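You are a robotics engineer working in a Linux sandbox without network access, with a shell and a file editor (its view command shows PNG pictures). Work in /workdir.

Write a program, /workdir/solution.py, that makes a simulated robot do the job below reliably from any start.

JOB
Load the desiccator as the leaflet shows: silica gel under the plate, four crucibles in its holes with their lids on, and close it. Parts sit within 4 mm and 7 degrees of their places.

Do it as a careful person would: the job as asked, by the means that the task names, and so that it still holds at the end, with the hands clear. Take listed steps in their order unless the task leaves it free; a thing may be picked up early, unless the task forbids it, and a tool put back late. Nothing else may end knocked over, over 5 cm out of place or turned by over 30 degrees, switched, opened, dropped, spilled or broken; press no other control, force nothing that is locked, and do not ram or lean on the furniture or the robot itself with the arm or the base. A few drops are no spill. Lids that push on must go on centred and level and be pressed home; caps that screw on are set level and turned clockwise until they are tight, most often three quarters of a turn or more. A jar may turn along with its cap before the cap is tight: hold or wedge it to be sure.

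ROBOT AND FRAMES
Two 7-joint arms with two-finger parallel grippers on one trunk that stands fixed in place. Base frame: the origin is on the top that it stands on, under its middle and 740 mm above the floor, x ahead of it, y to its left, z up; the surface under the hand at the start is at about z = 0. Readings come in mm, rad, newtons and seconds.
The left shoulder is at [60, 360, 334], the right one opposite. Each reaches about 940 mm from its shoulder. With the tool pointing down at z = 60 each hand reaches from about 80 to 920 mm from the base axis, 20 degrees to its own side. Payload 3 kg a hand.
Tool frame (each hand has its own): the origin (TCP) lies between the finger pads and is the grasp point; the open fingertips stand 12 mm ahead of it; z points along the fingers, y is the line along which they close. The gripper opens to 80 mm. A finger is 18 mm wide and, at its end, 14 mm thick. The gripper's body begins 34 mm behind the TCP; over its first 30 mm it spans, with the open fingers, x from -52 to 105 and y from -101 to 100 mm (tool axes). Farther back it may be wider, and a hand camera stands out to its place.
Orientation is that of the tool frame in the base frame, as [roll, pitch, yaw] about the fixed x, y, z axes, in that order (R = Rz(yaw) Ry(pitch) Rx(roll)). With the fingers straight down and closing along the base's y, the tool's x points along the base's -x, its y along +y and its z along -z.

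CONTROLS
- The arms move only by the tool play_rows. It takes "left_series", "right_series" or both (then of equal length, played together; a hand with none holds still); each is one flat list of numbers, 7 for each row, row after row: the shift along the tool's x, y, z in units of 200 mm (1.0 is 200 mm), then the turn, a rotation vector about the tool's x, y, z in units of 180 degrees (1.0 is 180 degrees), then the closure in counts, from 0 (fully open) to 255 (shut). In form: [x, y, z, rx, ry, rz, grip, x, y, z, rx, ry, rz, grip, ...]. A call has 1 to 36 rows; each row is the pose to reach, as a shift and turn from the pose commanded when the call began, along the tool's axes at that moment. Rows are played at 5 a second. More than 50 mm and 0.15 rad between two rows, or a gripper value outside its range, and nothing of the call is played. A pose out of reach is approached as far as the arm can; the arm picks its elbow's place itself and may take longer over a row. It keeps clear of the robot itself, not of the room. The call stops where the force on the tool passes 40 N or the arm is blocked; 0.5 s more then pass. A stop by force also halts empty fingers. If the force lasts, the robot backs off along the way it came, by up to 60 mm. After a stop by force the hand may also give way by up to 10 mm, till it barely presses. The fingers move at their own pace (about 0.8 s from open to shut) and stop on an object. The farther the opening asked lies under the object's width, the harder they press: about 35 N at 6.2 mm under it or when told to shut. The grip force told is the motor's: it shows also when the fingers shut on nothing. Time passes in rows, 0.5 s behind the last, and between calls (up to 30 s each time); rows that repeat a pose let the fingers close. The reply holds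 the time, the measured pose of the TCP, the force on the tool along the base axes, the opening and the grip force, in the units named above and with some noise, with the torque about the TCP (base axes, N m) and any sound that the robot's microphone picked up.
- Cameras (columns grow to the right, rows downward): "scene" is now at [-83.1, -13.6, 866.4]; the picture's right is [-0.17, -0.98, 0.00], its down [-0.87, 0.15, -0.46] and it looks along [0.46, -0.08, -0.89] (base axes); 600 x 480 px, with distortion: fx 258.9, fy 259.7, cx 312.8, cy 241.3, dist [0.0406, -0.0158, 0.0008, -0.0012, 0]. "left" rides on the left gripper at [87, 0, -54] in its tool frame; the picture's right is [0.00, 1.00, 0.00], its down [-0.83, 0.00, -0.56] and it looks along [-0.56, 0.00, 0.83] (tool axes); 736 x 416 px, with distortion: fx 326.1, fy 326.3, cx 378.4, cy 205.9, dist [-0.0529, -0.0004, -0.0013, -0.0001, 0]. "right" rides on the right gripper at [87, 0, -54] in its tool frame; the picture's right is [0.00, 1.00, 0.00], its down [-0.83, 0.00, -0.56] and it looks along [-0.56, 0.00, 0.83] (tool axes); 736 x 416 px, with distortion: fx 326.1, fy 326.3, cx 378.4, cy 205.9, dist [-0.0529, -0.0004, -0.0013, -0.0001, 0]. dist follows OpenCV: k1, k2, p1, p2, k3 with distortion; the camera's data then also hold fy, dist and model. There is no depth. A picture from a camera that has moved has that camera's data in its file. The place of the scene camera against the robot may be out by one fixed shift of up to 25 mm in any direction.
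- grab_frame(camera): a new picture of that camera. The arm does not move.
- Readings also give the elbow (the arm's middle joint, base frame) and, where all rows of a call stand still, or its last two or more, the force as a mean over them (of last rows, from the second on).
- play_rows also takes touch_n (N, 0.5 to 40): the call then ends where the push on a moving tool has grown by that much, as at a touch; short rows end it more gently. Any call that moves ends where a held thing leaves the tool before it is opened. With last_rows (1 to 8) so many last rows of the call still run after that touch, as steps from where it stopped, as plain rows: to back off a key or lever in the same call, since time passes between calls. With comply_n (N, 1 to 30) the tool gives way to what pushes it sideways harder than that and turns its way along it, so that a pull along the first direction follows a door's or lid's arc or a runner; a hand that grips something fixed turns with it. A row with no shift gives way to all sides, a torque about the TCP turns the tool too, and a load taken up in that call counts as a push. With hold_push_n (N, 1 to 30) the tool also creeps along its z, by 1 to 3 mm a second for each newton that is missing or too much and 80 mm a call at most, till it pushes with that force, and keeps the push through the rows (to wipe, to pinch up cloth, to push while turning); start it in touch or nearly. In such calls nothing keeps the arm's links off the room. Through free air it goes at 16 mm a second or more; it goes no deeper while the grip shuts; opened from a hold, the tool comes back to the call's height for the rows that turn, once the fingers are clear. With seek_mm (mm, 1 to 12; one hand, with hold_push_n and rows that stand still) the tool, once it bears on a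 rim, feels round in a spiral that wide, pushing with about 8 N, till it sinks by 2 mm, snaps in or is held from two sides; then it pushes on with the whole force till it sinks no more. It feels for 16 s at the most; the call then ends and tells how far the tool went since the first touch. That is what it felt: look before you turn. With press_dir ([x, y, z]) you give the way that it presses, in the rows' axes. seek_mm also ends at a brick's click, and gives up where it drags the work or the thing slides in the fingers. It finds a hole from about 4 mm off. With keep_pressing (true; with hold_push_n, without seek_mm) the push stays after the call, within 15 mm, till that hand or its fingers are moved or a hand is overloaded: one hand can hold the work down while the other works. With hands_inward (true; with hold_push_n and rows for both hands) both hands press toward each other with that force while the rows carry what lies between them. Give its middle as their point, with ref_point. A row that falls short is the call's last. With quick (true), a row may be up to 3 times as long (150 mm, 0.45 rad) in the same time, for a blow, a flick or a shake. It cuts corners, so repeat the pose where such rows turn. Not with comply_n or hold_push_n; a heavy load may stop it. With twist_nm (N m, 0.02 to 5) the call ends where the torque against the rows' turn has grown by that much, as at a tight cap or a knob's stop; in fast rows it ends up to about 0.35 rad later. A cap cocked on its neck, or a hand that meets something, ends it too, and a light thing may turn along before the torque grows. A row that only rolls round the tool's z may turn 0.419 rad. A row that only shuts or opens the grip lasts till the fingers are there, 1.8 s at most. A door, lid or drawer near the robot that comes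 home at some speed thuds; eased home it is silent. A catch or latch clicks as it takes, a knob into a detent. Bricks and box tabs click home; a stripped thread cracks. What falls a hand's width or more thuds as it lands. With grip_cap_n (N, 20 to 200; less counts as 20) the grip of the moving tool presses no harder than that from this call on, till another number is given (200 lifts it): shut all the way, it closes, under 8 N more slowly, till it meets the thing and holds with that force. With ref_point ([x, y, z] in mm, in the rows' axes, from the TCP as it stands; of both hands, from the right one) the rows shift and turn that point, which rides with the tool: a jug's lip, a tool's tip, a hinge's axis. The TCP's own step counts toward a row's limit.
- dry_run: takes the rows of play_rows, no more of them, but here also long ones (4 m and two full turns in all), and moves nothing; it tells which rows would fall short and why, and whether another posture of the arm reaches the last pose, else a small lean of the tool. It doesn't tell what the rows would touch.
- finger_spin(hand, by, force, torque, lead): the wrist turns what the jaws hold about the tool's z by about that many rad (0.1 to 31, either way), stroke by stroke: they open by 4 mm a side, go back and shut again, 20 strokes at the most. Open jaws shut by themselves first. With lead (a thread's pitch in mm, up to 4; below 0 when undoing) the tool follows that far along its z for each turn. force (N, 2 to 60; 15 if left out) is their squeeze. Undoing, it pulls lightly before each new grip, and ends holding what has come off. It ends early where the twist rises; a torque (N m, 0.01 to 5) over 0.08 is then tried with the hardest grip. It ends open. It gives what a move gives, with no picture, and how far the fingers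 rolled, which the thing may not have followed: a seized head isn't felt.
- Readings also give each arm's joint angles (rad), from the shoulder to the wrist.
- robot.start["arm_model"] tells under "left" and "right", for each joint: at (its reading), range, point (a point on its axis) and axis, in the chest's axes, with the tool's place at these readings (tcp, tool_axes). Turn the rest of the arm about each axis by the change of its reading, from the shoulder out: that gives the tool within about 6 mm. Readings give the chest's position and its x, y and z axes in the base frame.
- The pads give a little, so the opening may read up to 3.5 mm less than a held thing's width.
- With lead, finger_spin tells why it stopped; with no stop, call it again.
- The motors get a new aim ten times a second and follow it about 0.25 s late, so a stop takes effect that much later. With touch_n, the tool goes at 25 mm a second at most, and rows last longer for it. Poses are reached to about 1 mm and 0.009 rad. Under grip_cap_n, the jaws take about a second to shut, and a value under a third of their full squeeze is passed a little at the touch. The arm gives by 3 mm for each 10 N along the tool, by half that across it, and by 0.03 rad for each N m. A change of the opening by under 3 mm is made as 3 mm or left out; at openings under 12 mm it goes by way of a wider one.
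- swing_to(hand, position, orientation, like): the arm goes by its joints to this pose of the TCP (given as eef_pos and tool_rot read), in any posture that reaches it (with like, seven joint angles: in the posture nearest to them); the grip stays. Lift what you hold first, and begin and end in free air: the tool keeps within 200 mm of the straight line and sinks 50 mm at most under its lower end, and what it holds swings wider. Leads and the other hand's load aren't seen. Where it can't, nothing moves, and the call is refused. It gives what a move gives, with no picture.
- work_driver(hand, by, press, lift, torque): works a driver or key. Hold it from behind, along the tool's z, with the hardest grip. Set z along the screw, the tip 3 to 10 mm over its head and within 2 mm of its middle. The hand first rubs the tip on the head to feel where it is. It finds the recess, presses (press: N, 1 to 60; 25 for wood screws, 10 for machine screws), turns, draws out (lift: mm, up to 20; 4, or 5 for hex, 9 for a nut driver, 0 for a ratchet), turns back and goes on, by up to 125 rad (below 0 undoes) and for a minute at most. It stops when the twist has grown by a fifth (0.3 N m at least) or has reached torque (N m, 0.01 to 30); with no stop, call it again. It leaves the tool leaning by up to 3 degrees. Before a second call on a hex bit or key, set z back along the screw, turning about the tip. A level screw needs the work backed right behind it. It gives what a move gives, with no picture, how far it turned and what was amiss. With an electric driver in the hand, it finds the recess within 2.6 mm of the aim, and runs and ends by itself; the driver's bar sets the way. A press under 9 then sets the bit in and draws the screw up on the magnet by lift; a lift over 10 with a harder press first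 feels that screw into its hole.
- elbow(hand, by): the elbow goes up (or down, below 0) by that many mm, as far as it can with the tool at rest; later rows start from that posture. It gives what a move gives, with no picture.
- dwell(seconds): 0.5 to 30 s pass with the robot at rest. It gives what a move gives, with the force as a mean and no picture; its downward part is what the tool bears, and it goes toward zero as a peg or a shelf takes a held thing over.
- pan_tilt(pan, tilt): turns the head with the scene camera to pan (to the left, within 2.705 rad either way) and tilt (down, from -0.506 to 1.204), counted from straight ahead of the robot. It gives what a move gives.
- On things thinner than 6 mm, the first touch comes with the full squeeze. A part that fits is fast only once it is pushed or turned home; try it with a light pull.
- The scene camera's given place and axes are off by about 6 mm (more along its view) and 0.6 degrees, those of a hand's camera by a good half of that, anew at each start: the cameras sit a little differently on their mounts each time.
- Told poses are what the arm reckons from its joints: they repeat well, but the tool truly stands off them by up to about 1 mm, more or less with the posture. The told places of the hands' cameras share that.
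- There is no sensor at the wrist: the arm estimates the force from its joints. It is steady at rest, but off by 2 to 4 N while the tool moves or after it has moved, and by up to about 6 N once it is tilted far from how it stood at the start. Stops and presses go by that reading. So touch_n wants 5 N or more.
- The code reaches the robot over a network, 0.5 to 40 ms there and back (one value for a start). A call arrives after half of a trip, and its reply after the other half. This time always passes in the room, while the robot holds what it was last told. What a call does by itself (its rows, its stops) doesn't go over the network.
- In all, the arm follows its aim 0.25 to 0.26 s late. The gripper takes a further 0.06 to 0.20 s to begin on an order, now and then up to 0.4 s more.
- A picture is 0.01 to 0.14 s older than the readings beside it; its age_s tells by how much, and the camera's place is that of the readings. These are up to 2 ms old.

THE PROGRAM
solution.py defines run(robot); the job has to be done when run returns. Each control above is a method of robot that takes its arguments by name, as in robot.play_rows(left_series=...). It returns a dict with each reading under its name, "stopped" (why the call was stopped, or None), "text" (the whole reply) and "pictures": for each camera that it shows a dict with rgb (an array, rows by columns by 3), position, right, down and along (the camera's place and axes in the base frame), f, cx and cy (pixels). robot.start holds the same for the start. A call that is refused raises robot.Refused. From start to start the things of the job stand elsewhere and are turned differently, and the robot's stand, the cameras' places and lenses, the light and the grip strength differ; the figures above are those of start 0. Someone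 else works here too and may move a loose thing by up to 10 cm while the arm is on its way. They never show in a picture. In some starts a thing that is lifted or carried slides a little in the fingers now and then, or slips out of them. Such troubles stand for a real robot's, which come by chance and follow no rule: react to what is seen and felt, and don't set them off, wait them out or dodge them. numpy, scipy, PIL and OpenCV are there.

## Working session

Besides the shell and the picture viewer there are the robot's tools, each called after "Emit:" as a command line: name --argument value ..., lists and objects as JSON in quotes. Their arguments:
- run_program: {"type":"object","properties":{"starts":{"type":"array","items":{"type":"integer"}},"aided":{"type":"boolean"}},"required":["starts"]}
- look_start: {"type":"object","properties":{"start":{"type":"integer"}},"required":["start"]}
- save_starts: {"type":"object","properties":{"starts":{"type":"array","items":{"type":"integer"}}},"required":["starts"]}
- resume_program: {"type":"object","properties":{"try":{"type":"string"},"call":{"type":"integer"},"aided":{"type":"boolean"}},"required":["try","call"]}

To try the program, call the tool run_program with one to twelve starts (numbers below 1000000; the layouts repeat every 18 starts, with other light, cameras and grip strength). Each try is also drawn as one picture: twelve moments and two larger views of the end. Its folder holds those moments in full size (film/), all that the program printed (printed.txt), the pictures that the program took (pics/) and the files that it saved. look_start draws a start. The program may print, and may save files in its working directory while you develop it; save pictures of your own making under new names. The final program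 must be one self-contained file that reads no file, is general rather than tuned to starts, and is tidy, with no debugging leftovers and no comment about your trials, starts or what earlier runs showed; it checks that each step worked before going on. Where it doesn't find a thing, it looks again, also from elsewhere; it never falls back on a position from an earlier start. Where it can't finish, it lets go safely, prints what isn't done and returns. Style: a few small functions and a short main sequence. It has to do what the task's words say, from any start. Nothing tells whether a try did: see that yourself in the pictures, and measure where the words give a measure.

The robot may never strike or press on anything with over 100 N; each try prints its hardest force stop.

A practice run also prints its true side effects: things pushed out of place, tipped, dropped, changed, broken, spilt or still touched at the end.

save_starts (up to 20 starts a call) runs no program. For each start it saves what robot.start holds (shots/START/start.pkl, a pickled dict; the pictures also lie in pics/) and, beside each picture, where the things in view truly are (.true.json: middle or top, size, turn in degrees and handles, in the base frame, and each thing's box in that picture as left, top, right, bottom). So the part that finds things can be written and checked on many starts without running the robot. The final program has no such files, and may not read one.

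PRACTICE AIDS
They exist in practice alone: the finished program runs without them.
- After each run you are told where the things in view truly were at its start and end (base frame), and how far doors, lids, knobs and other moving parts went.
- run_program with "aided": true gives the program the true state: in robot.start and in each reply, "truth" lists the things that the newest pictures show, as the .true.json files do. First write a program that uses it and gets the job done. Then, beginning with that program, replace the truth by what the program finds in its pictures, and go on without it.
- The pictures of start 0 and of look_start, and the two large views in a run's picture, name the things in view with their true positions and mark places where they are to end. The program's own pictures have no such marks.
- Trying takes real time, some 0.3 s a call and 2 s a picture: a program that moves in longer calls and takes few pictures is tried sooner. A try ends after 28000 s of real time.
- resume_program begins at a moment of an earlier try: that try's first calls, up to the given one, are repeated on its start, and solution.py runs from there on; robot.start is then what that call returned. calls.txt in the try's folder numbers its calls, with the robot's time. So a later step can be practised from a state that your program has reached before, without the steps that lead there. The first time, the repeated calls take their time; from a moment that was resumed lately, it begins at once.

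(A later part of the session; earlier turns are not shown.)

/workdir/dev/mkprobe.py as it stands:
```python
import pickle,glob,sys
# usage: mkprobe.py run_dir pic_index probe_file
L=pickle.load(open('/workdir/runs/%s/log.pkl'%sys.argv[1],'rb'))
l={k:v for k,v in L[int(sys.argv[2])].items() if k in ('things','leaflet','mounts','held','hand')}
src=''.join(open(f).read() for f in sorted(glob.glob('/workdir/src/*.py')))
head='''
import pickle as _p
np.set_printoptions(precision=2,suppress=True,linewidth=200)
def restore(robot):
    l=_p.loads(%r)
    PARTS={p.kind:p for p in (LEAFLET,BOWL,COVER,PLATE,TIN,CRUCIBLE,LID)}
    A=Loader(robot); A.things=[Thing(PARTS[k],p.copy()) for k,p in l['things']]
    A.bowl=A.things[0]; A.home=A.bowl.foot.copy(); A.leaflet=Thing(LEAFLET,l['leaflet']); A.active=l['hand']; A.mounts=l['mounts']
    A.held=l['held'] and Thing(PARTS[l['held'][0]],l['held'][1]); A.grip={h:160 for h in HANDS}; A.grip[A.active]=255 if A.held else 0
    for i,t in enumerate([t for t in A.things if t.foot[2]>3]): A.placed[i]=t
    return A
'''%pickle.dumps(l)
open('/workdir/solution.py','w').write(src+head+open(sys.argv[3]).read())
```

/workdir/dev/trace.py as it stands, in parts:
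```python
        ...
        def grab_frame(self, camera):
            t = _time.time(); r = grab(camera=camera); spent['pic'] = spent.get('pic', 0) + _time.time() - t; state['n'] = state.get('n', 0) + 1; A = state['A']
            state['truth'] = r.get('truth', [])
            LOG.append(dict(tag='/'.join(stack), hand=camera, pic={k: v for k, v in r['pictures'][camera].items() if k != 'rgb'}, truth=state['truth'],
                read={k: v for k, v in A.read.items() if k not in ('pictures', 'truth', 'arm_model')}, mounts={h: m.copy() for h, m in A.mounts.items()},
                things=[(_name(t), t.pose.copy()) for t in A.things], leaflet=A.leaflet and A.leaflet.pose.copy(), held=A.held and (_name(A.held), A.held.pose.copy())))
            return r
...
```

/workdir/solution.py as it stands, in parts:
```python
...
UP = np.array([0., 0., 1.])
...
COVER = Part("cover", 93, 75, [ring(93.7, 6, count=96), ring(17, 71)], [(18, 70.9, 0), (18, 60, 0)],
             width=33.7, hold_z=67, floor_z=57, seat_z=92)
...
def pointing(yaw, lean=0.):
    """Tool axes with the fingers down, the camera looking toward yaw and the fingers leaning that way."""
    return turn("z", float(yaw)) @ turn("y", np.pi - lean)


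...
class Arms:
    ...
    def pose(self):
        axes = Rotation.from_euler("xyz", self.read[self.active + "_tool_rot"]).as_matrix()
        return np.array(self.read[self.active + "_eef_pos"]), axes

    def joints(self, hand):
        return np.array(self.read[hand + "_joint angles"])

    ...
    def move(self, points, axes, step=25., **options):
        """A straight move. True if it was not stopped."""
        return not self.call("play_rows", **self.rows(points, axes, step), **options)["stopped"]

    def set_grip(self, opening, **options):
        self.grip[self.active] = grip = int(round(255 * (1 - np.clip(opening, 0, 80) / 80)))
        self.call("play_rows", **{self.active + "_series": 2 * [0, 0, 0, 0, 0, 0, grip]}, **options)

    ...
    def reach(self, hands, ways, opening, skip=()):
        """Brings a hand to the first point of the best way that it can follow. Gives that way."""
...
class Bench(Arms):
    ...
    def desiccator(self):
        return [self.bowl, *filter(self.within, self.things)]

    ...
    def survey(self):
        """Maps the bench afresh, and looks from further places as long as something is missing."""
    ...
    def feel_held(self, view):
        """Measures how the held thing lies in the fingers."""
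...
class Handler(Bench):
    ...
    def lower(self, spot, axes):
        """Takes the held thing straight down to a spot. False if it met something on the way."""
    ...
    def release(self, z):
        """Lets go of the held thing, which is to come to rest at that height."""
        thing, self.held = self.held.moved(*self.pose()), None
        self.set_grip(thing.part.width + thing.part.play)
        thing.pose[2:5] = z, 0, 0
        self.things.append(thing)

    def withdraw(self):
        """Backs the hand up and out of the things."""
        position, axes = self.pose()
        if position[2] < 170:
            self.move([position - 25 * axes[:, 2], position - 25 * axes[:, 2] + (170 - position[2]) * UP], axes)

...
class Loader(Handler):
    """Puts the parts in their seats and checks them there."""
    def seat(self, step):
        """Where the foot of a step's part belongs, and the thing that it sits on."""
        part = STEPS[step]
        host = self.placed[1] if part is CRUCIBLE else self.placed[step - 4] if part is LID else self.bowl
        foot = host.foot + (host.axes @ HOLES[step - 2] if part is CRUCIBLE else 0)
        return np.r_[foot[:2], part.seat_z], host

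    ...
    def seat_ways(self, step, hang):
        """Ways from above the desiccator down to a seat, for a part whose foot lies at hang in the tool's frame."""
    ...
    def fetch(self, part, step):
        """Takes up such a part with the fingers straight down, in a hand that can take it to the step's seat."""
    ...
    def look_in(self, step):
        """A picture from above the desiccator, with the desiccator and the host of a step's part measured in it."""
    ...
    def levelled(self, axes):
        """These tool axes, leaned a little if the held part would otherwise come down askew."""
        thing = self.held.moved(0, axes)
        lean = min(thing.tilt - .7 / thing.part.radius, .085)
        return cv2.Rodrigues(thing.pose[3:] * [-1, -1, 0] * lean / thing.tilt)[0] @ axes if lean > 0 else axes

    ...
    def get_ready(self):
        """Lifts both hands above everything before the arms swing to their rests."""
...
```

Emit:
resume_program --try "runs/034_start249" --call 388 --aided true

```text
start 249: the program ran to its end; ended at 1113 s after 632 calls; force stops 2, the hardest at 40 N; side effects: none; picture: runs/038_start249/film.png
truly, at the start (base frame, mm): glass desiccator middle [285.0, -141.0, 46.0], turned 91.0 degrees; silica gel tin middle [101.0, -50.0, 12.0], turned -52.0 degrees; porcelain plate middle [379.0, 54.0, 24.0], turned 93.0 degrees; crucible middle [251.0, 135.0, 19.0], turned -114.0 degrees; crucible lid middle [125.0, -148.0, 12.0], turned -136.0 degrees; crucible middle [600.0, 167.0, 19.0], turned 48.0 degrees; crucible lid middle [303.0, -547.0, 12.0], turned 118.0 degrees; crucible middle [338.0, 281.0, 19.0], turned -19.0 degrees; crucible lid middle [216.0, -335.0, 12.0], turned 97.0 degrees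; crucible middle [132.0, 120.0, 19.0], turned 36.0 degrees; desiccator lid middle [391.0, -375.0, 38.0], turned 75.0 degrees; leaflet middle [644.0, -144.0, 133.0], turned -87.0 degrees
truly, at the end (base frame, mm): glass desiccator middle [261.0, -120.0, 46.0], turned 132.0 degrees; porcelain plate middle [261.0, -120.0, 66.0], turned 36.0 degrees; crucible middle [215.0, -113.0, 51.0], turned -107.0 degrees; crucible lid middle [305.0, -126.0, 75.0], turned 88.0 degrees; crucible lid middle [270.0, -73.0, 75.0], turned -3.0 degrees; crucible middle [269.0, -74.0, 50.0], turned -107.0 degrees; crucible lid middle [214.0, -112.0, 75.0], turned -122.0 degrees; crucible middle [254.0, -167.0, 51.0], turned -62.0 degrees; crucible lid middle [253.0, -164.0, 75.0], turned -138.0 degrees; desiccator lid middle [261.0, -120.0, 130.0], turned -86.0 degrees; leaflet middle [644.0, -144.0, 133.0], turned -87.0 degrees
first [276.0, -145.0, 46.0] 106.0 [283.0, -139.0, 130.0] -170.0
GLITCH 7 set B dz -2.0 rel yaw 28.0 [ -6. -13.   0.] 16.0 -7.0
GLITCH 10 set B dz -2.0 rel yaw 333.0 [0. 0. 0.] 0.0 -8.0
GLITCH 18 set A dz 0.6 rel yaw 259.0 [-7. -3.  0.] -9.0 19.0
GLITCH 24 set A dz -0.1 rel yaw 236.0 [6. 4. 0.] 2.0 -15.0
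GLITCH 25 set B dz -2.0 rel yaw 216.0 [-1.  3.  0.] 4.0 -6.0
GLITCH 33 set A dz 0.0 rel yaw 144.0 [1. 1. 0.] -2.0 5.0
GLITCH 37 set B dz -2.0 rel yaw 118.0 [-1.  1.  0.] 9.0 -16.0
GLITCH 40 lift B dz -2.0 rel yaw 39.0 [-6. 10.  0.] 13.0 0.0
GLITCH 40 set B dz -2.0 rel yaw 39.0 [-2.  7.  0.] 6.0 -359.0
GLITCH 46 set B dz -2.0 rel yaw 334.0 [6. 2. 0.] 10.0 -13.0
GLITCH 49 lift B dz -2.0 rel yaw 282.0 [0. 4. 0.] 4.0 0.0
GLITCH 51 lift A dz 0.4 rel yaw 266.0 [1. 1. 0.] -2.0 0.0
GLITCH 54 lift A dz 0.1 rel yaw 284.0 [-7. 11.  0.] -10.0 0.0
GLITCH 57 set A dz 0.1 rel yaw 254.0 [1. 4. 0.] 5.0 -3.0
GLITCH 62 lift C dz 2.0 rel yaw 281.0 [ 2. -9.  0.] -8.0 0.0
GLITCH 73 set B dz -2.0 rel yaw 234.0 [-1. -5.  0.] -5.0 8.0
GLITCH 84 lift A dz -0.2 rel yaw 171.0 [-2. -2.  0.] -2.0 0.0
GLITCH 87 set A dz 0.3 rel yaw 134.0 [0. 7. 0.] -8.0 11.0
{'A': 30, 'B': 30, 'C': 30}
```

```bash
cd /workdir && python - <<'E'
import cv2,glob,numpy as np
ims=[]
for s in (249,242,241,243):
    f=sorted(glob.glob(f'runs/034_start{s}/pics/*_[lr]*.png'))[-1]; ims.append(cv2.imread(f))
cv2.imwrite('tmp.png',np.vstack([np.hstack(ims[:2]),np.hstack(ims[2:])]))
E
python dev/mkprobe.py 034_start249 72 dev/probe_cover.py; sed -i "s/'C':2}/'C':1,'D':1.6,'E':2.5}/" solution.py; echo "SEED=1; N=120; MODES='CDE'" >> solution.py
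```

```text
(no output)
```

View /workdir/tmp.png

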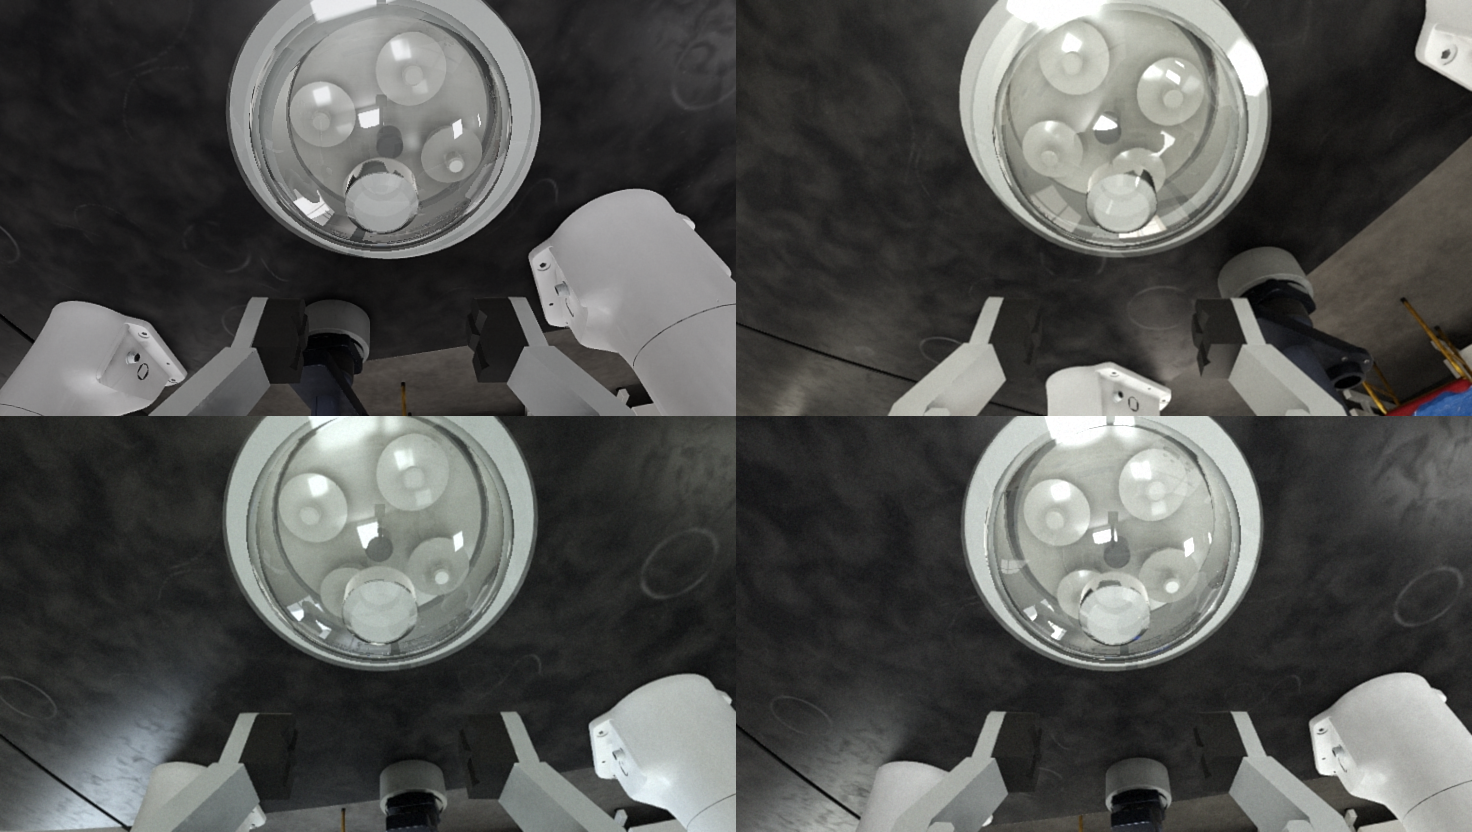

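Emit:
resume_program --try "runs/034_start249" --call 388 --aided true

```text
start 249: the program ran to its end; ended at 1270 s after 842 calls; force stops 5, the hardest at 40 N; side effects: none; picture: runs/039_start249/film.png
truly, at the start (base frame, mm): glass desiccator middle [285.0, -141.0, 46.0], turned 91.0 degrees; silica gel tin middle [101.0, -50.0, 12.0], turned -52.0 degrees; porcelain plate middle [379.0, 54.0, 24.0], turned 93.0 degrees; crucible middle [251.0, 135.0, 19.0], turned -114.0 degrees; crucible lid middle [125.0, -148.0, 12.0], turned -136.0 degrees; crucible middle [600.0, 167.0, 19.0], turned 48.0 degrees; crucible lid middle [303.0, -547.0, 12.0], turned 118.0 degrees; crucible middle [338.0, 281.0, 19.0], turned -19.0 degrees; crucible lid middle [216.0, -335.0, 12.0], turned 97.0 degrees; crucible middle [132.0, 120.0, 19.0], turned 36.0 degrees; desiccator lid middle [391.0, -375.0, 38.0], turned 75.0 degrees; leaflet middle [644.0, -144.0, 133.0], turned -87.0 degrees
truly, at the end (base frame, mm): glass desiccator middle [299.0, -114.0, 46.0], turned 51.0 degrees; porcelain plate middle [299.0, -114.0, 66.0], turned -42.0 degrees; crucible middle [296.0, -67.0, 50.0], turned 176.0 degrees; crucible lid middle [288.0, -139.0, 72.0], turned 39.0 degrees; crucible middle [300.0, -158.0, 61.0], turned -132.0 degrees; crucible lid middle [334.0, -71.0, 64.0], turned -20.0 degrees; crucible middle [345.0, -108.0, 60.0], turned -145.0 degrees; crucible lid middle [298.0, -65.0, 75.0], turned 161.0 degrees; crucible middle [252.0, -116.0, 50.0], turned -139.0 degrees; crucible lid middle [253.0, -115.0, 75.0], turned 146.0 degrees; desiccator lid middle [298.0, -115.0, 130.0], turned -163.0 degrees; leaflet middle [644.0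, -144.0, 133.0], turned -87.0 degrees
first [276.0, -145.0, 46.0] 106.0 [283.0, -139.0, 130.0] -170.0
GLITCH 2 lift E dz 2.5 rel yaw 54.0 [2. 1. 0.] 2.0 0.0
GLITCH 4 lift D dz 1.6 rel yaw 28.0 [-3. -1.  1.] 3.0 0.0
GLITCH 7 lift D dz 1.6 rel yaw 18.0 [2. 1. 0.] -3.0 0.0
GLITCH 7 set D dz 1.6 rel yaw 18.0 [0. 0. 0.] 0.0 -13.0
GLITCH 17 set E dz 2.5 rel yaw 316.0 [-11.  -2.   0.] 11.0 -7.0
GLITCH 21 set C dz 1.0 rel yaw 268.0 [18. -4.  0.] -24.0 25.0
GLITCH 34 lift D dz 1.6 rel yaw 194.0 [-1.  8.  0.] 10.0 0.0
GLITCH 35 lift E dz 2.5 rel yaw 192.0 [1. 1. 0.] -2.0 0.0
GLITCH 42 set C dz 1.0 rel yaw 135.0 [2. 2. 0.] 4.0 -8.0
GLITCH 47 lift E dz 2.5 rel yaw 113.0 [6. 5. 0.] -10.0 0.0
GLITCH 55 set D dz 1.6 rel yaw 71.0 [4. 4. 0.] -7.0 -348.0
GLITCH 64 set D dz 1.6 rel yaw 19.0 [-2. -4.  0.] -6.0 8.0
GLITCH 65 lift E dz 2.5 rel yaw 65.0 [-2. -3.  0.] -2.0 0.0
GLITCH 67 lift D dz 1.6 rel yaw 63.0 [5. 0. 0.] -6.0 0.0
GLITCH 69 set C dz 1.0 rel yaw 52.0 [-1.  0.  0.] 0.0 21.0
GLITCH 75 lift C dz 1.0 rel yaw 32.0 [0. 4. 0.] -4.0 0.0
GLITCH 77 lift E dz 2.5 rel yaw 317.0 [ 10. -11.   0.] 24.0 0.0
GLITCH 82 set D dz 1.6 rel yaw 278.0 [0. 0. 0.] 0.0 10.0
GLITCH 83 set E dz 2.5 rel yaw 277.0 [0. 1. 0.] 1.0 -2.0
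GLITCH 85 lift D dz 1.6 rel yaw 257.0 [-1. -1.  0.] 2.0 0.0
GLITCH 90 set C dz 1.0 rel yaw 223.0 [10. 10.  0.] -16.0 22.0
GLITCH 96 lift C dz 1.0 rel yaw 272.0 [-11.  19.   0.] -23.0 0.0
GLITCH 99 set C dz 1.0 rel yaw 263.0 [0. 0. 0.] 0.0 -23.0
GLITCH 109 lift D dz 1.6 rel yaw 213.0 [-4. -3.  0.] -5.0 0.0
GLITCH 117 set C dz 1.0 rel yaw 144.0 [-1.  4.  0.] -6.0 7.0
{'C': 40, 'D': 40, 'E': 40}
```

```bash
cd /workdir && cat > dev/probe_cover2.py <<'E'


def run(robot):
    A=Loader(robot); out=open('trials.txt','w'); rng=np.random.default_rng(int(abs(robot.start['left_eef_pos'][0])*10))
    A.get_ready(); A.survey(); A.fetch(COVER,10)
    way=A.reach({A.active:0},A.seat_ways(10,A.held.foot),49,A.desiccator()); h=A.active
    A.feel_held(A.look_in(10)); A.lower(A.seat(10)[0],A.levelled(way.axes)); A.release(92)
    def truth():
        T={t['name']:t for t in robot.grab_frame(camera=h)['truth']}; return T['glass desiccator'],T['desiccator lid']
    yaw0=np.arctan2(-way.axes[0,1],way.axes[1,1]); z0=162.
    side=-1 if (A.joints(h)[6]>-.8)==(h=='left') else 1
    b,c=truth()
    for n in range(N):
        dz,tilt=MODES[n%len(MODES)]
        A.move([*c['centre'][:2],z0],pointing(yaw0))
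        A.set_grip(0,grip_cap_n=30)
        axes=pointing(yaw0+rng.uniform(-.2,.2),np.radians(tilt)+rng.normal(0,.003)); xy=np.array(b['centre'][:2])+rng.normal(0,.7,2)-70*axes[:2,2]
        z=z0+dz+92*np.sin(np.radians(tilt))
        A.move([A.pose()[0]+12*UP,[*xy,z+6]],axes,step=6)
        b1,c1=truth()
        A.move([*xy,z],axes,step=2)
        A.set_grip(48.7)
        b2,c2=truth()
        d=lambda x,y:(x['yaw']-y['yaw']+180)%360-180
        s=lambda x,y:np.linalg.norm(np.subtract(x['centre'],y['centre'])[:2])
        print(n,dz,tilt,(c1['yaw']-b1['yaw'])%360,'%.1f'%s(b,b1),d(b1,b),'%.1f'%s(b1,b2),d(b2,b1),d(c2,c1),'%.1f'%s(c2,b2),h[0],'%.2f'%A.joints(h)[3],file=out,flush=True)
        b,c=b2,c2
    A.withdraw()
N=75; MODES=[(.3,0),(2.5,0),(5,0),(.3,1.5),(2.5,1.5)]
E
cat src/*.py dev/probe_cover2.py > solution.py; python -c "import solution"
```

```text
(no output)
```

Emit:
run_program --starts '[0,1,2,3,4,5,7,8,9,11,13,15]' --aided true

```text
start 0: the program ran to its end; ended at 594 s after 596 calls; force stops 5, the hardest at 40 N; side effects: none; picture: runs/040_start0/film.png
truly, at the start (base frame, mm): glass desiccator middle [354.0, -130.0, 46.0], turned 90.0 degrees; silica gel tin middle [500.0, -183.0, 12.0], turned -169.0 degrees; porcelain plate middle [409.0, 69.0, 24.0], turned 16.0 degrees; crucible middle [465.0, 332.0, 19.0], turned -85.0 degrees; crucible lid middle [98.0, -243.0, 12.0], turned -106.0 degrees; crucible middle [182.0, -22.0, 19.0], turned 146.0 degrees; crucible lid middle [181.0, -153.0, 12.0], turned 132.0 degrees; crucible middle [696.0, 93.0, 19.0], turned -38.0 degrees; crucible lid middle [417.0, -547.0, 12.0], turned 61.0 degrees; crucible middle [390.0, 217.0, 19.0], turned 111.0 degrees; desiccator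 lid middle [401.0, -343.0, 38.0], turned 82.0 degrees; leaflet middle [694.0, -199.0, 133.0], turned -93.0 degrees
truly, at the end (base frame, mm): glass desiccator middle [367.0, -145.0, 46.0], turned 151.0 degrees; porcelain plate middle [409.0, 69.0, 24.0], turned 16.0 degrees; crucible middle [465.0, 332.0, 19.0], turned -85.0 degrees; crucible lid middle [98.0, -243.0, 12.0], turned -106.0 degrees; crucible middle [182.0, -22.0, 19.0], turned 146.0 degrees; crucible lid middle [181.0, -153.0, 12.0], turned 132.0 degrees; crucible middle [696.0, 93.0, 19.0], turned -38.0 degrees; crucible lid middle [417.0, -547.0, 12.0], turned 61.0 degrees; crucible middle [390.0, 217.0, 19.0], turned 111.0 degrees; crucible lid middle [204.0, -535.0, 12.0], turned -67.0 degrees; desiccator lid middle [368.0, -144.0, 130.0], turned 89.0 degrees; leaflet middle [694.0, -199.0, 133.0], turned -93.0 degrees

start 1: the program ran to its end; ended at 563 s after 596 calls; force stops 5, the hardest at 40 N; side effects: none; picture: runs/040_start1/film.png
truly, at the start (base frame, mm): glass desiccator middle [367.0, -38.0, 46.0], turned 97.0 degrees; silica gel tin middle [150.0, 70.0, 12.0], turned 70.0 degrees; porcelain plate middle [463.0, 192.0, 24.0], turned 123.0 degrees; crucible middle [188.0, 157.0, 19.0], turned 2.0 degrees; crucible lid middle [178.0, -99.0, 12.0], turned -138.0 degrees; crucible middle [272.0, 312.0, 19.0], turned -144.0 degrees; crucible lid middle [304.0, -482.0, 12.0], turned -14.0 degrees; crucible middle [481.0, 349.0, 19.0], turned 78.0 degrees; crucible lid middle [198.0, -270.0, 12.0], turned 66.0 degrees; crucible middle [459.0, 417.0, 19.0], turned -11.0 degrees; crucible lid middle [322.0, -263.0, 12.0], turned -85.0 degrees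; desiccator lid middle [455.0, -265.0, 38.0], turned 90.0 degrees; leaflet middle [695.0, -118.0, 133.0], turned -86.0 degrees; bottle cap middle [925.0, -492.0, 197.0], turned -102.0 degrees; reagent bottle middle [925.0, -492.0, 139.0], turned -102.0 degrees
truly, at the end (base frame, mm): glass desiccator middle [402.0, -28.0, 46.0], turned -77.0 degrees; silica gel tin middle [150.0, 70.0, 12.0], turned 70.0 degrees; porcelain plate middle [463.0, 192.0, 24.0], turned 123.0 degrees; crucible middle [188.0, 157.0, 19.0], turned 2.0 degrees; crucible lid middle [178.0, -99.0, 12.0], turned -138.0 degrees; crucible middle [272.0, 312.0, 19.0], turned -144.0 degrees; crucible lid middle [304.0, -482.0, 12.0], turned -14.0 degrees; crucible middle [481.0, 349.0, 19.0], turned 78.0 degrees; crucible lid middle [198.0, -270.0, 12.0], turned 66.0 degrees; crucible middle [459.0, 417.0, 19.0], turned -11.0 degrees; crucible lid middle [322.0, -263.0, 12.0], turned -85.0 degrees; desiccator lid middle [403.0, -27.0, 130.0], turned -7.0 degrees; leaflet middle [695.0, -118.0, 133.0], turned -86.0 degrees

start 2: the program ran to its end; ended at 818 s after 596 calls; force stops 2, the hardest at 40 N; side effects: none; picture: runs/040_start2/film.png
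truly, at the start (base frame, mm): glass desiccator middle [496.0, -159.0, 46.0], turned -68.0 degrees; silica gel tin middle [484.0, 73.0, 12.0], turned -78.0 degrees; porcelain plate middle [258.0, 101.0, 24.0], turned -169.0 degrees; crucible middle [213.0, -77.0, 19.0], turned 138.0 degrees; crucible lid middle [674.0, -97.0, 12.0], turned 159.0 degrees; crucible middle [123.0, 130.0, 19.0], turned 94.0 degrees; crucible lid middle [803.0, 170.0, 12.0], turned -53.0 degrees; crucible middle [125.0, -206.0, 19.0], turned 123.0 degrees; crucible lid middle [777.0, -197.0, 12.0], turned -26.0 degrees; crucible middle [96.0, -107.0, 19.0], turned -120.0 degrees; crucible lid middle [811.0, -44.0, 12.0], turned 173.0 degrees; desiccator lid middle [653.0, 81.0, 38.0], turned 180.0 degrees; leaflet middle [412.0, 353.0, 133.0], turned -3.0 degrees
truly, at the end (base frame, mm): glass desiccator middle [474.0, -126.0, 46.0], turned 46.0 degrees; silica gel tin middle [484.0, 73.0, 12.0], turned -78.0 degrees; porcelain plate middle [258.0, 101.0, 24.0], turned -169.0 degrees; crucible middle [213.0, -77.0, 19.0], turned 138.0 degrees; crucible lid middle [674.0, -97.0, 12.0], turned 159.0 degrees; crucible middle [123.0, 130.0, 19.0], turned 94.0 degrees; crucible lid middle [803.0, 170.0, 12.0], turned -53.0 degrees; crucible middle [125.0, -206.0, 19.0], turned 123.0 degrees; crucible lid middle [777.0, -197.0, 12.0], turned -26.0 degrees; crucible middle [96.0, -107.0, 19.0], turned -120.0 degrees; crucible lid middle [811.0, -44.0, 12.0], turned 173.0 degrees; desiccator lid middle [362.0, -129.0, 94.0], turned 135.0 degrees

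start 3: the program ran to its end; ended at 587 s after 596 calls; force stops 3, the hardest at 44 N; side effects: none; picture: runs/040_start3/film.png
truly, at the start (base frame, mm): glass desiccator middle [309.0, -156.0, 46.0], turned 91.0 degrees; silica gel tin middle [219.0, 127.0, 12.0], turned -174.0 degrees; porcelain plate middle [355.0, 56.0, 24.0], turned -167.0 degrees; crucible middle [296.0, 198.0, 19.0], turned -84.0 degrees; crucible lid middle [340.0, -557.0, 12.0], turned 119.0 degrees; crucible middle [465.0, 272.0, 19.0], turned -160.0 degrees; crucible lid middle [216.0, -335.0, 12.0], turned 54.0 degrees; crucible middle [336.0, 281.0, 19.0], turned -144.0 degrees; crucible lid middle [88.0, -196.0, 12.0], turned -59.0 degrees; crucible middle [78.0, 60.0, 19.0], turned 132.0 degrees; desiccator lid middle [405.0, -365.0, 38.0], turned 90.0 degrees; leaflet middle [628.0, -182.0, 133.0], turned -93.0 degrees; bottle cap middle [875.0, -592.0, 197.0], turned -102.0 degrees; reagent bottle middle [875.0, -592.0, 139.0], turned -102.0 degrees
truly, at the end (base frame, mm): glass desiccator middle [352.0, -131.0, 46.0], turned -7.0 degrees; silica gel tin middle [219.0, 127.0, 12.0], turned -174.0 degrees; porcelain plate middle [355.0, 56.0, 24.0], turned -167.0 degrees; crucible middle [296.0, 198.0, 19.0], turned -84.0 degrees; crucible lid middle [340.0, -557.0, 12.0], turned 119.0 degrees; crucible middle [465.0, 272.0, 19.0], turned -160.0 degrees; crucible lid middle [216.0, -335.0, 12.0], turned 54.0 degrees; crucible middle [336.0, 281.0, 19.0], turned -144.0 degrees; crucible lid middle [88.0, -196.0, 12.0], turned -59.0 degrees; crucible middle [78.0, 60.0, 19.0], turned 132.0 degrees; crucible lid middle [176.0, -444.0, 12.0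], turned 47.0 degrees; desiccator lid middle [353.0, -130.0, 130.0], turned -38.0 degrees; leaflet middle [628.0, -182.0, 133.0], turned -93.0 degrees

start 4: the program ran to its end; ended at 562 s after 596 calls; force stops 2, the hardest at 40 N; side effects: none; picture: runs/040_start4/film.png
truly, at the start (base frame, mm): glass desiccator middle [350.0, -130.0, 46.0], turned 90.0 degrees; silica gel tin middle [510.0, -137.0, 12.0], turned -31.0 degrees; porcelain plate middle [460.0, 85.0, 24.0], turned 110.0 degrees; crucible middle [361.0, 233.0, 19.0], turned -39.0 degrees; crucible lid middle [173.0, -216.0, 12.0], turned -91.0 degrees; crucible middle [185.0, 29.0, 19.0], turned 40.0 degrees; crucible lid middle [232.0, -337.0, 12.0], turned -156.0 degrees; crucible middle [194.0, -81.0, 19.0], turned 78.0 degrees; crucible middle [636.0, 210.0, 19.0], turned -154.0 degrees; crucible lid middle [389.0, -551.0, 12.0], turned 137.0 degrees; desiccator lid middle [421.0, -378.0, 38.0], turned 100.0 degrees; leaflet middle [692.0, -165.0, 133.0], turned -83.0 degrees
truly, at the end (base frame, mm): glass desiccator middle [384.0, -99.0, 46.0], turned 125.0 degrees; silica gel tin middle [510.0, -137.0, 12.0], turned -31.0 degrees; porcelain plate middle [460.0, 85.0, 24.0], turned 110.0 degrees; crucible middle [361.0, 233.0, 19.0], turned -39.0 degrees; crucible lid middle [173.0, -216.0, 12.0], turned -91.0 degrees; crucible middle [185.0, 29.0, 19.0], turned 40.0 degrees; crucible lid middle [232.0, -337.0, 12.0], turned -156.0 degrees; crucible middle [194.0, -81.0, 19.0], turned 78.0 degrees; crucible lid middle [140.0, -453.0, 12.0], turned -115.0 degrees; crucible middle [636.0, 210.0, 19.0], turned -154.0 degrees; crucible lid middle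 [389.0, -551.0, 12.0], turned 137.0 degrees; desiccator lid middle [385.0, -99.0, 130.0], turned 71.0 degrees; leaflet middle [692.0, -165.0, 133.0], turned -83.0 degrees

start 5: the program ran to its end; ended at 584 s after 601 calls; force stops 5, the hardest at 40 N; side effects: none; picture: runs/040_start5/film.png
truly, at the start (base frame, mm): glass desiccator middle [349.0, -54.0, 46.0], turned 83.0 degrees; silica gel tin middle [177.0, 140.0, 12.0], turned 71.0 degrees; porcelain plate middle [407.0, 196.0, 24.0], turned 85.0 degrees; crucible middle [206.0, 232.0, 19.0], turned -29.0 degrees; crucible lid middle [521.0, 47.0, 12.0], turned -5.0 degrees; crucible middle [283.0, 132.0, 19.0], turned -6.0 degrees; crucible lid middle [136.0, 6.0, 12.0], turned -77.0 degrees; crucible middle [628.0, 264.0, 19.0], turned 28.0 degrees; crucible lid middle [419.0, -397.0, 12.0], turned -175.0 degrees; crucible middle [219.0, 306.0, 19.0], turned -19.0 degrees; crucible lid middle [126.0, -190.0, 12.0], turned -108.0 degrees; desiccator lid middle [455.0, -265.0, 38.0], turned 90.0 degrees; leaflet middle [690.0, -95.0, 133.0], turned -91.0 degrees
truly, at the end (base frame, mm): glass desiccator middle [293.0, -82.0, 46.0], turned 13.0 degrees; silica gel tin middle [177.0, 140.0, 12.0], turned 71.0 degrees; porcelain plate middle [407.0, 196.0, 24.0], turned 85.0 degrees; crucible middle [206.0, 232.0, 19.0], turned -29.0 degrees; crucible middle [283.0, 132.0, 19.0], turned -6.0 degrees; crucible lid middle [136.0, 6.0, 12.0], turned -77.0 degrees; crucible middle [628.0, 264.0, 19.0], turned 28.0 degrees; crucible lid middle [419.0, -397.0, 12.0], turned -175.0 degrees; crucible middle [219.0, 306.0, 19.0], turned -19.0 degrees; crucible lid middle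 [126.0, -190.0, 12.0], turned -108.0 degrees; desiccator lid middle [293.0, -81.0, 130.0], turned 6.0 degrees; leaflet middle [690.0, -95.0, 133.0], turned -91.0 degrees

start 7: the program ran to its end; ended at 613 s after 596 calls; force stops 3, the hardest at 40 N; side effects: none; picture: runs/040_start7/film.png
truly, at the start (base frame, mm): glass desiccator middle [414.0, -58.0, 46.0], turned 178.0 degrees; silica gel tin middle [525.0, 215.0, 12.0], turned 62.0 degrees; porcelain plate middle [327.0, 187.0, 24.0], turned 89.0 degrees; crucible middle [166.0, 167.0, 19.0], turned 84.0 degrees; crucible lid middle [205.0, 5.0, 12.0], turned -134.0 degrees; crucible middle [331.0, 441.0, 19.0], turned -135.0 degrees; crucible lid middle [488.0, -424.0, 12.0], turned -83.0 degrees; crucible middle [186.0, 234.0, 19.0], turned -136.0 degrees; crucible lid middle [211.0, -213.0, 12.0], turned -157.0 degrees; crucible middle [435.0, 384.0, 19.0], turned -79.0 degrees; crucible lid middle [276.0, -331.0, 12.0], turned -149.0 degrees; desiccator lid middle [426.0, -263.0, 38.0], turned 90.0 degrees; leaflet middle [704.0, -33.0, 133.0], turned -96.0 degrees
truly, at the end (base frame, mm): glass desiccator middle [415.0, -18.0, 46.0], turned 138.0 degrees; silica gel tin middle [525.0, 215.0, 12.0], turned 62.0 degrees; porcelain plate middle [327.0, 187.0, 24.0], turned 89.0 degrees; crucible middle [166.0, 167.0, 19.0], turned 84.0 degrees; crucible lid middle [205.0, 5.0, 12.0], turned -134.0 degrees; crucible middle [331.0, 441.0, 19.0], turned -135.0 degrees; crucible lid middle [488.0, -424.0, 12.0], turned -83.0 degrees; crucible middle [186.0, 234.0, 19.0], turned -136.0 degrees; crucible lid middle [211.0, -213.0, 12.0], turned -157.0 degrees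; crucible middle [435.0, 384.0, 19.0], turned -79.0 degrees; crucible lid middle [276.0, -331.0, 12.0], turned -149.0 degrees; desiccator lid middle [427.0, -32.0, 130.0], turned 97.0 degrees; leaflet middle [704.0, -33.0, 133.0], turned -96.0 degrees

start 8: the program ran to its end; ended at 587 s after 597 calls; force stops 3, the hardest at 40 N; side effects: none; picture: runs/040_start8/film.png
truly, at the start (base frame, mm): glass desiccator middle [251.0, -141.0, 46.0], turned -88.0 degrees; silica gel tin middle [182.0, 46.0, 12.0], turned -49.0 degrees; porcelain plate middle [449.0, 113.0, 24.0], turned 178.0 degrees; crucible middle [398.0, -16.0, 19.0], turned 137.0 degrees; crucible lid middle [521.0, -129.0, 12.0], turned -2.0 degrees; crucible middle [611.0, 198.0, 19.0], turned -92.0 degrees; crucible lid middle [423.0, -145.0, 12.0], turned 131.0 degrees; crucible middle [223.0, 174.0, 19.0], turned 64.0 degrees; crucible lid middle [269.0, -374.0, 12.0], turned -91.0 degrees; crucible middle [313.0, 256.0, 19.0], turned 126.0 degrees; crucible lid middle [175.0, -294.0, 12.0], turned 39.0 degrees; desiccator lid middle [441.0, -363.0, 38.0], turned 93.0 degrees; leaflet middle [684.0, -88.0, 133.0], turned -93.0 degrees
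truly, at the end (base frame, mm): glass desiccator middle [235.0, -130.0, 46.0], turned 14.0 degrees; silica gel tin middle [182.0, 46.0, 12.0], turned -49.0 degrees; porcelain plate middle [449.0, 113.0, 24.0], turned 178.0 degrees; crucible middle [398.0, -16.0, 19.0], turned 137.0 degrees; crucible lid middle [521.0, -129.0, 12.0], turned -2.0 degrees; crucible middle [611.0, 198.0, 19.0], turned -92.0 degrees; crucible lid middle [423.0, -145.0, 12.0], turned 131.0 degrees; crucible middle [223.0, 174.0, 19.0], turned 64.0 degrees; crucible lid middle [269.0, -374.0, 12.0], turned -91.0 degrees; crucible middle [313.0, 256.0, 19.0], turned 126.0 degrees; crucible lid middle [175.0, -294.0, 12.0], turned 39.0 degrees; desiccator lid middle [250.0, -148.0, 130.0], turned 28.0 degrees

start 9: the program ran to its end; ended at 591 s after 596 calls; force stops 5, the hardest at 40 N; side effects: none; picture: runs/040_start9/film.png
truly, at the start (base frame, mm): glass desiccator middle [410.0, -65.0, 46.0], turned -178.0 degrees; silica gel tin middle [92.0, -98.0, 12.0], turned -2.0 degrees; porcelain plate middle [435.0, 136.0, 24.0], turned 85.0 degrees; crucible middle [115.0, 27.0, 19.0], turned -165.0 degrees; crucible lid middle [206.0, -116.0, 12.0], turned -39.0 degrees; crucible middle [448.0, 280.0, 19.0], turned 83.0 degrees; crucible lid middle [258.0, -416.0, 12.0], turned -120.0 degrees; crucible middle [330.0, 289.0, 19.0], turned -154.0 degrees; crucible lid middle [393.0, -505.0, 12.0], turned 92.0 degrees; crucible middle [119.0, 118.0, 19.0], turned -112.0 degrees; crucible lid middle [82.0, -182.0, 12.0], turned -170.0 degrees; desiccator lid middle [409.0, -353.0, 38.0], turned 82.0 degrees; leaflet middle [674.0, -26.0, 133.0],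 turned -89.0 degrees
truly, at the end (base frame, mm): glass desiccator middle [382.0, -67.0, 46.0], turned -155.0 degrees; silica gel tin middle [92.0, -98.0, 12.0], turned -2.0 degrees; porcelain plate middle [435.0, 136.0, 24.0], turned 85.0 degrees; crucible middle [115.0, 27.0, 19.0], turned -165.0 degrees; crucible lid middle [206.0, -116.0, 12.0], turned -39.0 degrees; crucible middle [448.0, 280.0, 19.0], turned 83.0 degrees; crucible lid middle [258.0, -416.0, 12.0], turned -120.0 degrees; crucible middle [330.0, 289.0, 19.0], turned -154.0 degrees; crucible lid middle [393.0, -505.0, 12.0], turned 92.0 degrees; crucible middle [119.0, 118.0, 19.0], turned -112.0 degrees; crucible lid middle [82.0, -182.0, 12.0], turned -170.0 degrees; desiccator lid middle [379.0, -69.0, 130.0], turned -171.0 degrees; leaflet middle [674.0, -26.0, 133.0], turned -89.0 degrees

start 11: the program ran to its end; ended at 564 s after 597 calls; force stops 4, the hardest at 66 N; side effects: none; picture: runs/040_start11/film.png
truly, at the start (base frame, mm): glass desiccator middle [345.0, -96.0, 46.0], turned 83.0 degrees; silica gel tin middle [100.0, 142.0, 12.0], turned 41.0 degrees; porcelain plate middle [429.0, 123.0, 24.0], turned 95.0 degrees; crucible middle [543.0, -52.0, 19.0], turned -83.0 degrees; crucible lid middle [168.0, -150.0, 12.0], turned 164.0 degrees; crucible middle [361.0, 258.0, 19.0], turned -60.0 degrees; crucible lid middle [283.0, -314.0, 12.0], turned 126.0 degrees; crucible middle [524.0, 310.0, 19.0], turned -97.0 degrees; crucible lid middle [237.0, -509.0, 12.0], turned -2.0 degrees; crucible middle [264.0, 74.0, 19.0], turned 102.0 degrees; crucible lid middle [208.0, -356.0, 12.0], turned 104.0 degrees; desiccator lid middle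 [455.0, -322.0, 38.0], turned 90.0 degrees; leaflet middle [702.0, -81.0, 133.0], turned -91.0 degrees
truly, at the end (base frame, mm): glass desiccator middle [403.0, -51.0, 46.0], turned 135.0 degrees; silica gel tin middle [100.0, 142.0, 12.0], turned 41.0 degrees; porcelain plate middle [429.0, 123.0, 24.0], turned 95.0 degrees; crucible middle [543.0, -52.0, 19.0], turned -83.0 degrees; crucible lid middle [168.0, -150.0, 12.0], turned 164.0 degrees; crucible middle [361.0, 258.0, 19.0], turned -60.0 degrees; crucible lid middle [283.0, -314.0, 12.0], turned 126.0 degrees; crucible middle [524.0, 310.0, 19.0], turned -97.0 degrees; crucible lid middle [237.0, -509.0, 12.0], turned -2.0 degrees; crucible middle [264.0, 74.0, 19.0], turned 102.0 degrees; crucible lid middle [208.0, -356.0, 12.0], turned 104.0 degrees; desiccator lid middle [403.0, -49.0, 130.0], turned 44.0 degrees; leaflet middle [702.0, -81.0, 133.0], turned -91.0 degrees

start 13: the program ran to its end; ended at 563 s after 596 calls; force stops 4, the hardest at 40 N; side effects: none; picture: runs/040_start13/film.png
truly, at the start (base frame, mm): glass desiccator middle [390.0, -39.0, 46.0], turned 94.0 degrees; silica gel tin middle [352.0, 331.0, 12.0], turned 19.0 degrees; porcelain plate middle [468.0, 185.0, 24.0], turned 106.0 degrees; crucible middle [268.0, 209.0, 19.0], turned 100.0 degrees; crucible lid middle [372.0, -455.0, 12.0], turned 20.0 degrees; crucible middle [92.0, 92.0, 19.0], turned 122.0 degrees; crucible lid middle [256.0, -210.0, 12.0], turned -48.0 degrees; crucible middle [472.0, 328.0, 19.0], turned 112.0 degrees; crucible lid middle [183.0, -22.0, 12.0], turned -9.0 degrees; crucible middle [369.0, 436.0, 19.0], turned -33.0 degrees; crucible lid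 middle [162.0, -274.0, 12.0], turned -28.0 degrees; desiccator lid middle [419.0, -253.0, 38.0], turned -89.0 degrees; leaflet middle [706.0, 69.0, 133.0], turned -96.0 degrees
truly, at the end (base frame, mm): glass desiccator middle [489.0, -56.0, 46.0], turned 32.0 degrees; silica gel tin middle [352.0, 331.0, 12.0], turned 19.0 degrees; porcelain plate middle [468.0, 185.0, 24.0], turned 106.0 degrees; crucible middle [268.0, 209.0, 19.0], turned 100.0 degrees; crucible lid middle [372.0, -455.0, 12.0], turned 20.0 degrees; crucible middle [92.0, 92.0, 19.0], turned 122.0 degrees; crucible lid middle [256.0, -210.0, 12.0], turned -48.0 degrees; crucible middle [472.0, 328.0, 19.0], turned 112.0 degrees; crucible lid middle [183.0, -22.0, 12.0], turned -9.0 degrees; crucible middle [369.0, 436.0, 19.0], turned -33.0 degrees; crucible lid middle [162.0, -274.0, 12.0], turned -28.0 degrees; desiccator lid middle [490.0, -56.0, 130.0], turned 172.0 degrees; leaflet middle [706.0, 69.0, 133.0], turned -96.0 degrees

start 15: the program ran to its end; ended at 584 s after 599 calls; force stops 1, the hardest at 40 N; side effects: none; picture: runs/040_start15/film.png
truly, at the start (base frame, mm): glass desiccator middle [285.0, -141.0, 46.0], turned 91.0 degrees; silica gel tin middle [101.0, -50.0, 12.0], turned -52.0 degrees; porcelain plate middle [379.0, 54.0, 24.0], turned 93.0 degrees; crucible middle [251.0, 135.0, 19.0], turned -114.0 degrees; crucible lid middle [125.0, -148.0, 12.0], turned -136.0 degrees; crucible middle [600.0, 167.0, 19.0], turned 48.0 degrees; crucible lid middle [303.0, -547.0, 12.0], turned 118.0 degrees; crucible middle [338.0, 281.0, 19.0], turned -19.0 degrees; crucible lid middle [216.0, -335.0, 12.0], turned 97.0 degrees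; crucible middle [132.0, 120.0, 19.0], turned 36.0 degrees; desiccator lid middle [391.0, -375.0, 38.0], turned 75.0 degrees; leaflet middle [644.0, -144.0, 133.0], turned -87.0 degrees
truly, at the end (base frame, mm): glass desiccator middle [277.0, -133.0, 46.0], turned 70.0 degrees; silica gel tin middle [101.0, -50.0, 12.0], turned -52.0 degrees; porcelain plate middle [379.0, 54.0, 24.0], turned 93.0 degrees; crucible middle [251.0, 135.0, 19.0], turned -114.0 degrees; crucible middle [600.0, 167.0, 19.0], turned 48.0 degrees; crucible lid middle [303.0, -547.0, 12.0], turned 118.0 degrees; crucible middle [338.0, 281.0, 19.0], turned -19.0 degrees; crucible lid middle [216.0, -335.0, 12.0], turned 97.0 degrees; crucible middle [132.0, 120.0, 19.0], turned 36.0 degrees; desiccator lid middle [276.0, -133.0, 130.0], turned -26.0 degrees; leaflet middle [644.0, -144.0, 133.0], turned -87.0 degrees
```

```bash
cd /workdir && cat > /tmp/an.py <<'E'
import glob,numpy as np,sys
R=[]
for f in sorted(glob.glob(f'runs/{sys.argv[1]}_*/trials.txt')):
    a=np.array([[float(x) if x not in 'lr' else x=='l' for x in l.split()] for l in open(f)])
    bad=np.flatnonzero(a[:,9]>60); a=a[:bad[0]+1] if len(bad) else a
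    g=(a[:,6]>1.5)|(abs(a[:,7])>1)|(abs(a[:,8])>1); gl=(a[:,4]>1.5)|(abs(a[:,5])>1)
    print(f[5:16],len(a),'set',g.sum(),'lift',gl.sum(),'q4',a[0,11],'hand',a[0,10]); R.append(np.c_[a,g,gl])
R=np.vstack(R)
for m in sorted(set(map(tuple,R[:,1:3]))):
    s=R[(R[:,1]==m[0])&(R[:,2]==m[1])]; print(m,len(s),'kick',int(s[:,12].sum()),'cover off>3.5',(s[:,9]>3.5).sum(),'bowl moved>3',(s[:,6]>3).sum())
y=np.radians(R[:,3]); g=R[:,12]>0
print([(N,round(abs(np.exp(1j*N*y[g]).mean())*np.sqrt(g.sum()),1)) for N in (4,6,8,10,12,14,16,18,20,24,28,30,32,36,40,48)])
E
python /tmp/an.py 040
```

```text
040_start0/ 75 set 0 lift 17 q4 2.13 hand 1.0
040_start1/ 75 set 1 lift 13 q4 2.38 hand 1.0
040_start11 75 set 0 lift 19 q4 2.26 hand 1.0
040_start13 75 set 2 lift 20 q4 2.33 hand 1.0
040_start15 75 set 2 lift 3 q4 2.88 hand 0.0
040_start2/ 29 set 2 lift 12 q4 1.68 hand 1.0
040_start3/ 75 set 5 lift 13 q4 2.86 hand 0.0
040_start4/ 75 set 0 lift 8 q4 2.71 hand 0.0
040_start5/ 75 set 3 lift 18 q4 2.35 hand 1.0
040_start7/ 75 set 2 lift 20 q4 2.23 hand 1.0
040_start8/ 75 set 0 lift 12 q4 2.94 hand 0.0
040_start9/ 75 set 2 lift 20 q4 2.54 hand 0.0
(np.float64(0.3), np.float64(0.0)) 171 kick 5 cover off>3.5 37 bowl moved>3 1
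(np.float64(0.3), np.float64(1.5)) 171 kick 5 cover off>3.5 34 bowl moved>3 3
(np.float64(2.5), np.float64(0.0)) 171 kick 5 cover off>3.5 42 bowl moved>3 0
(np.float64(2.5), np.float64(1.5)) 170 kick 2 cover off>3.5 36 bowl moved>3 0
(np.float64(5.0), np.float64(0.0)) 171 kick 2 cover off>3.5 37 bowl moved>3 0
[(4, np.float64(0.6)), (6, np.float64(1.6)), (8, np.float64(1.5)), (10, np.float64(0.1)), (12, np.float64(0.2)), (14, np.float64(1.0)), (16, np.float64(0.6)), (18, np.float64(0.4)), (20, np.float64(1.5)), (24, np.float64(1.3)), (28, np.float64(0.5)), (30, np.float64(0.2)), (32, np.float64(0.3)), (36, np.float64(0.7)), (40, np.float64(0.7)), (48, np.float64(1.3))]
```

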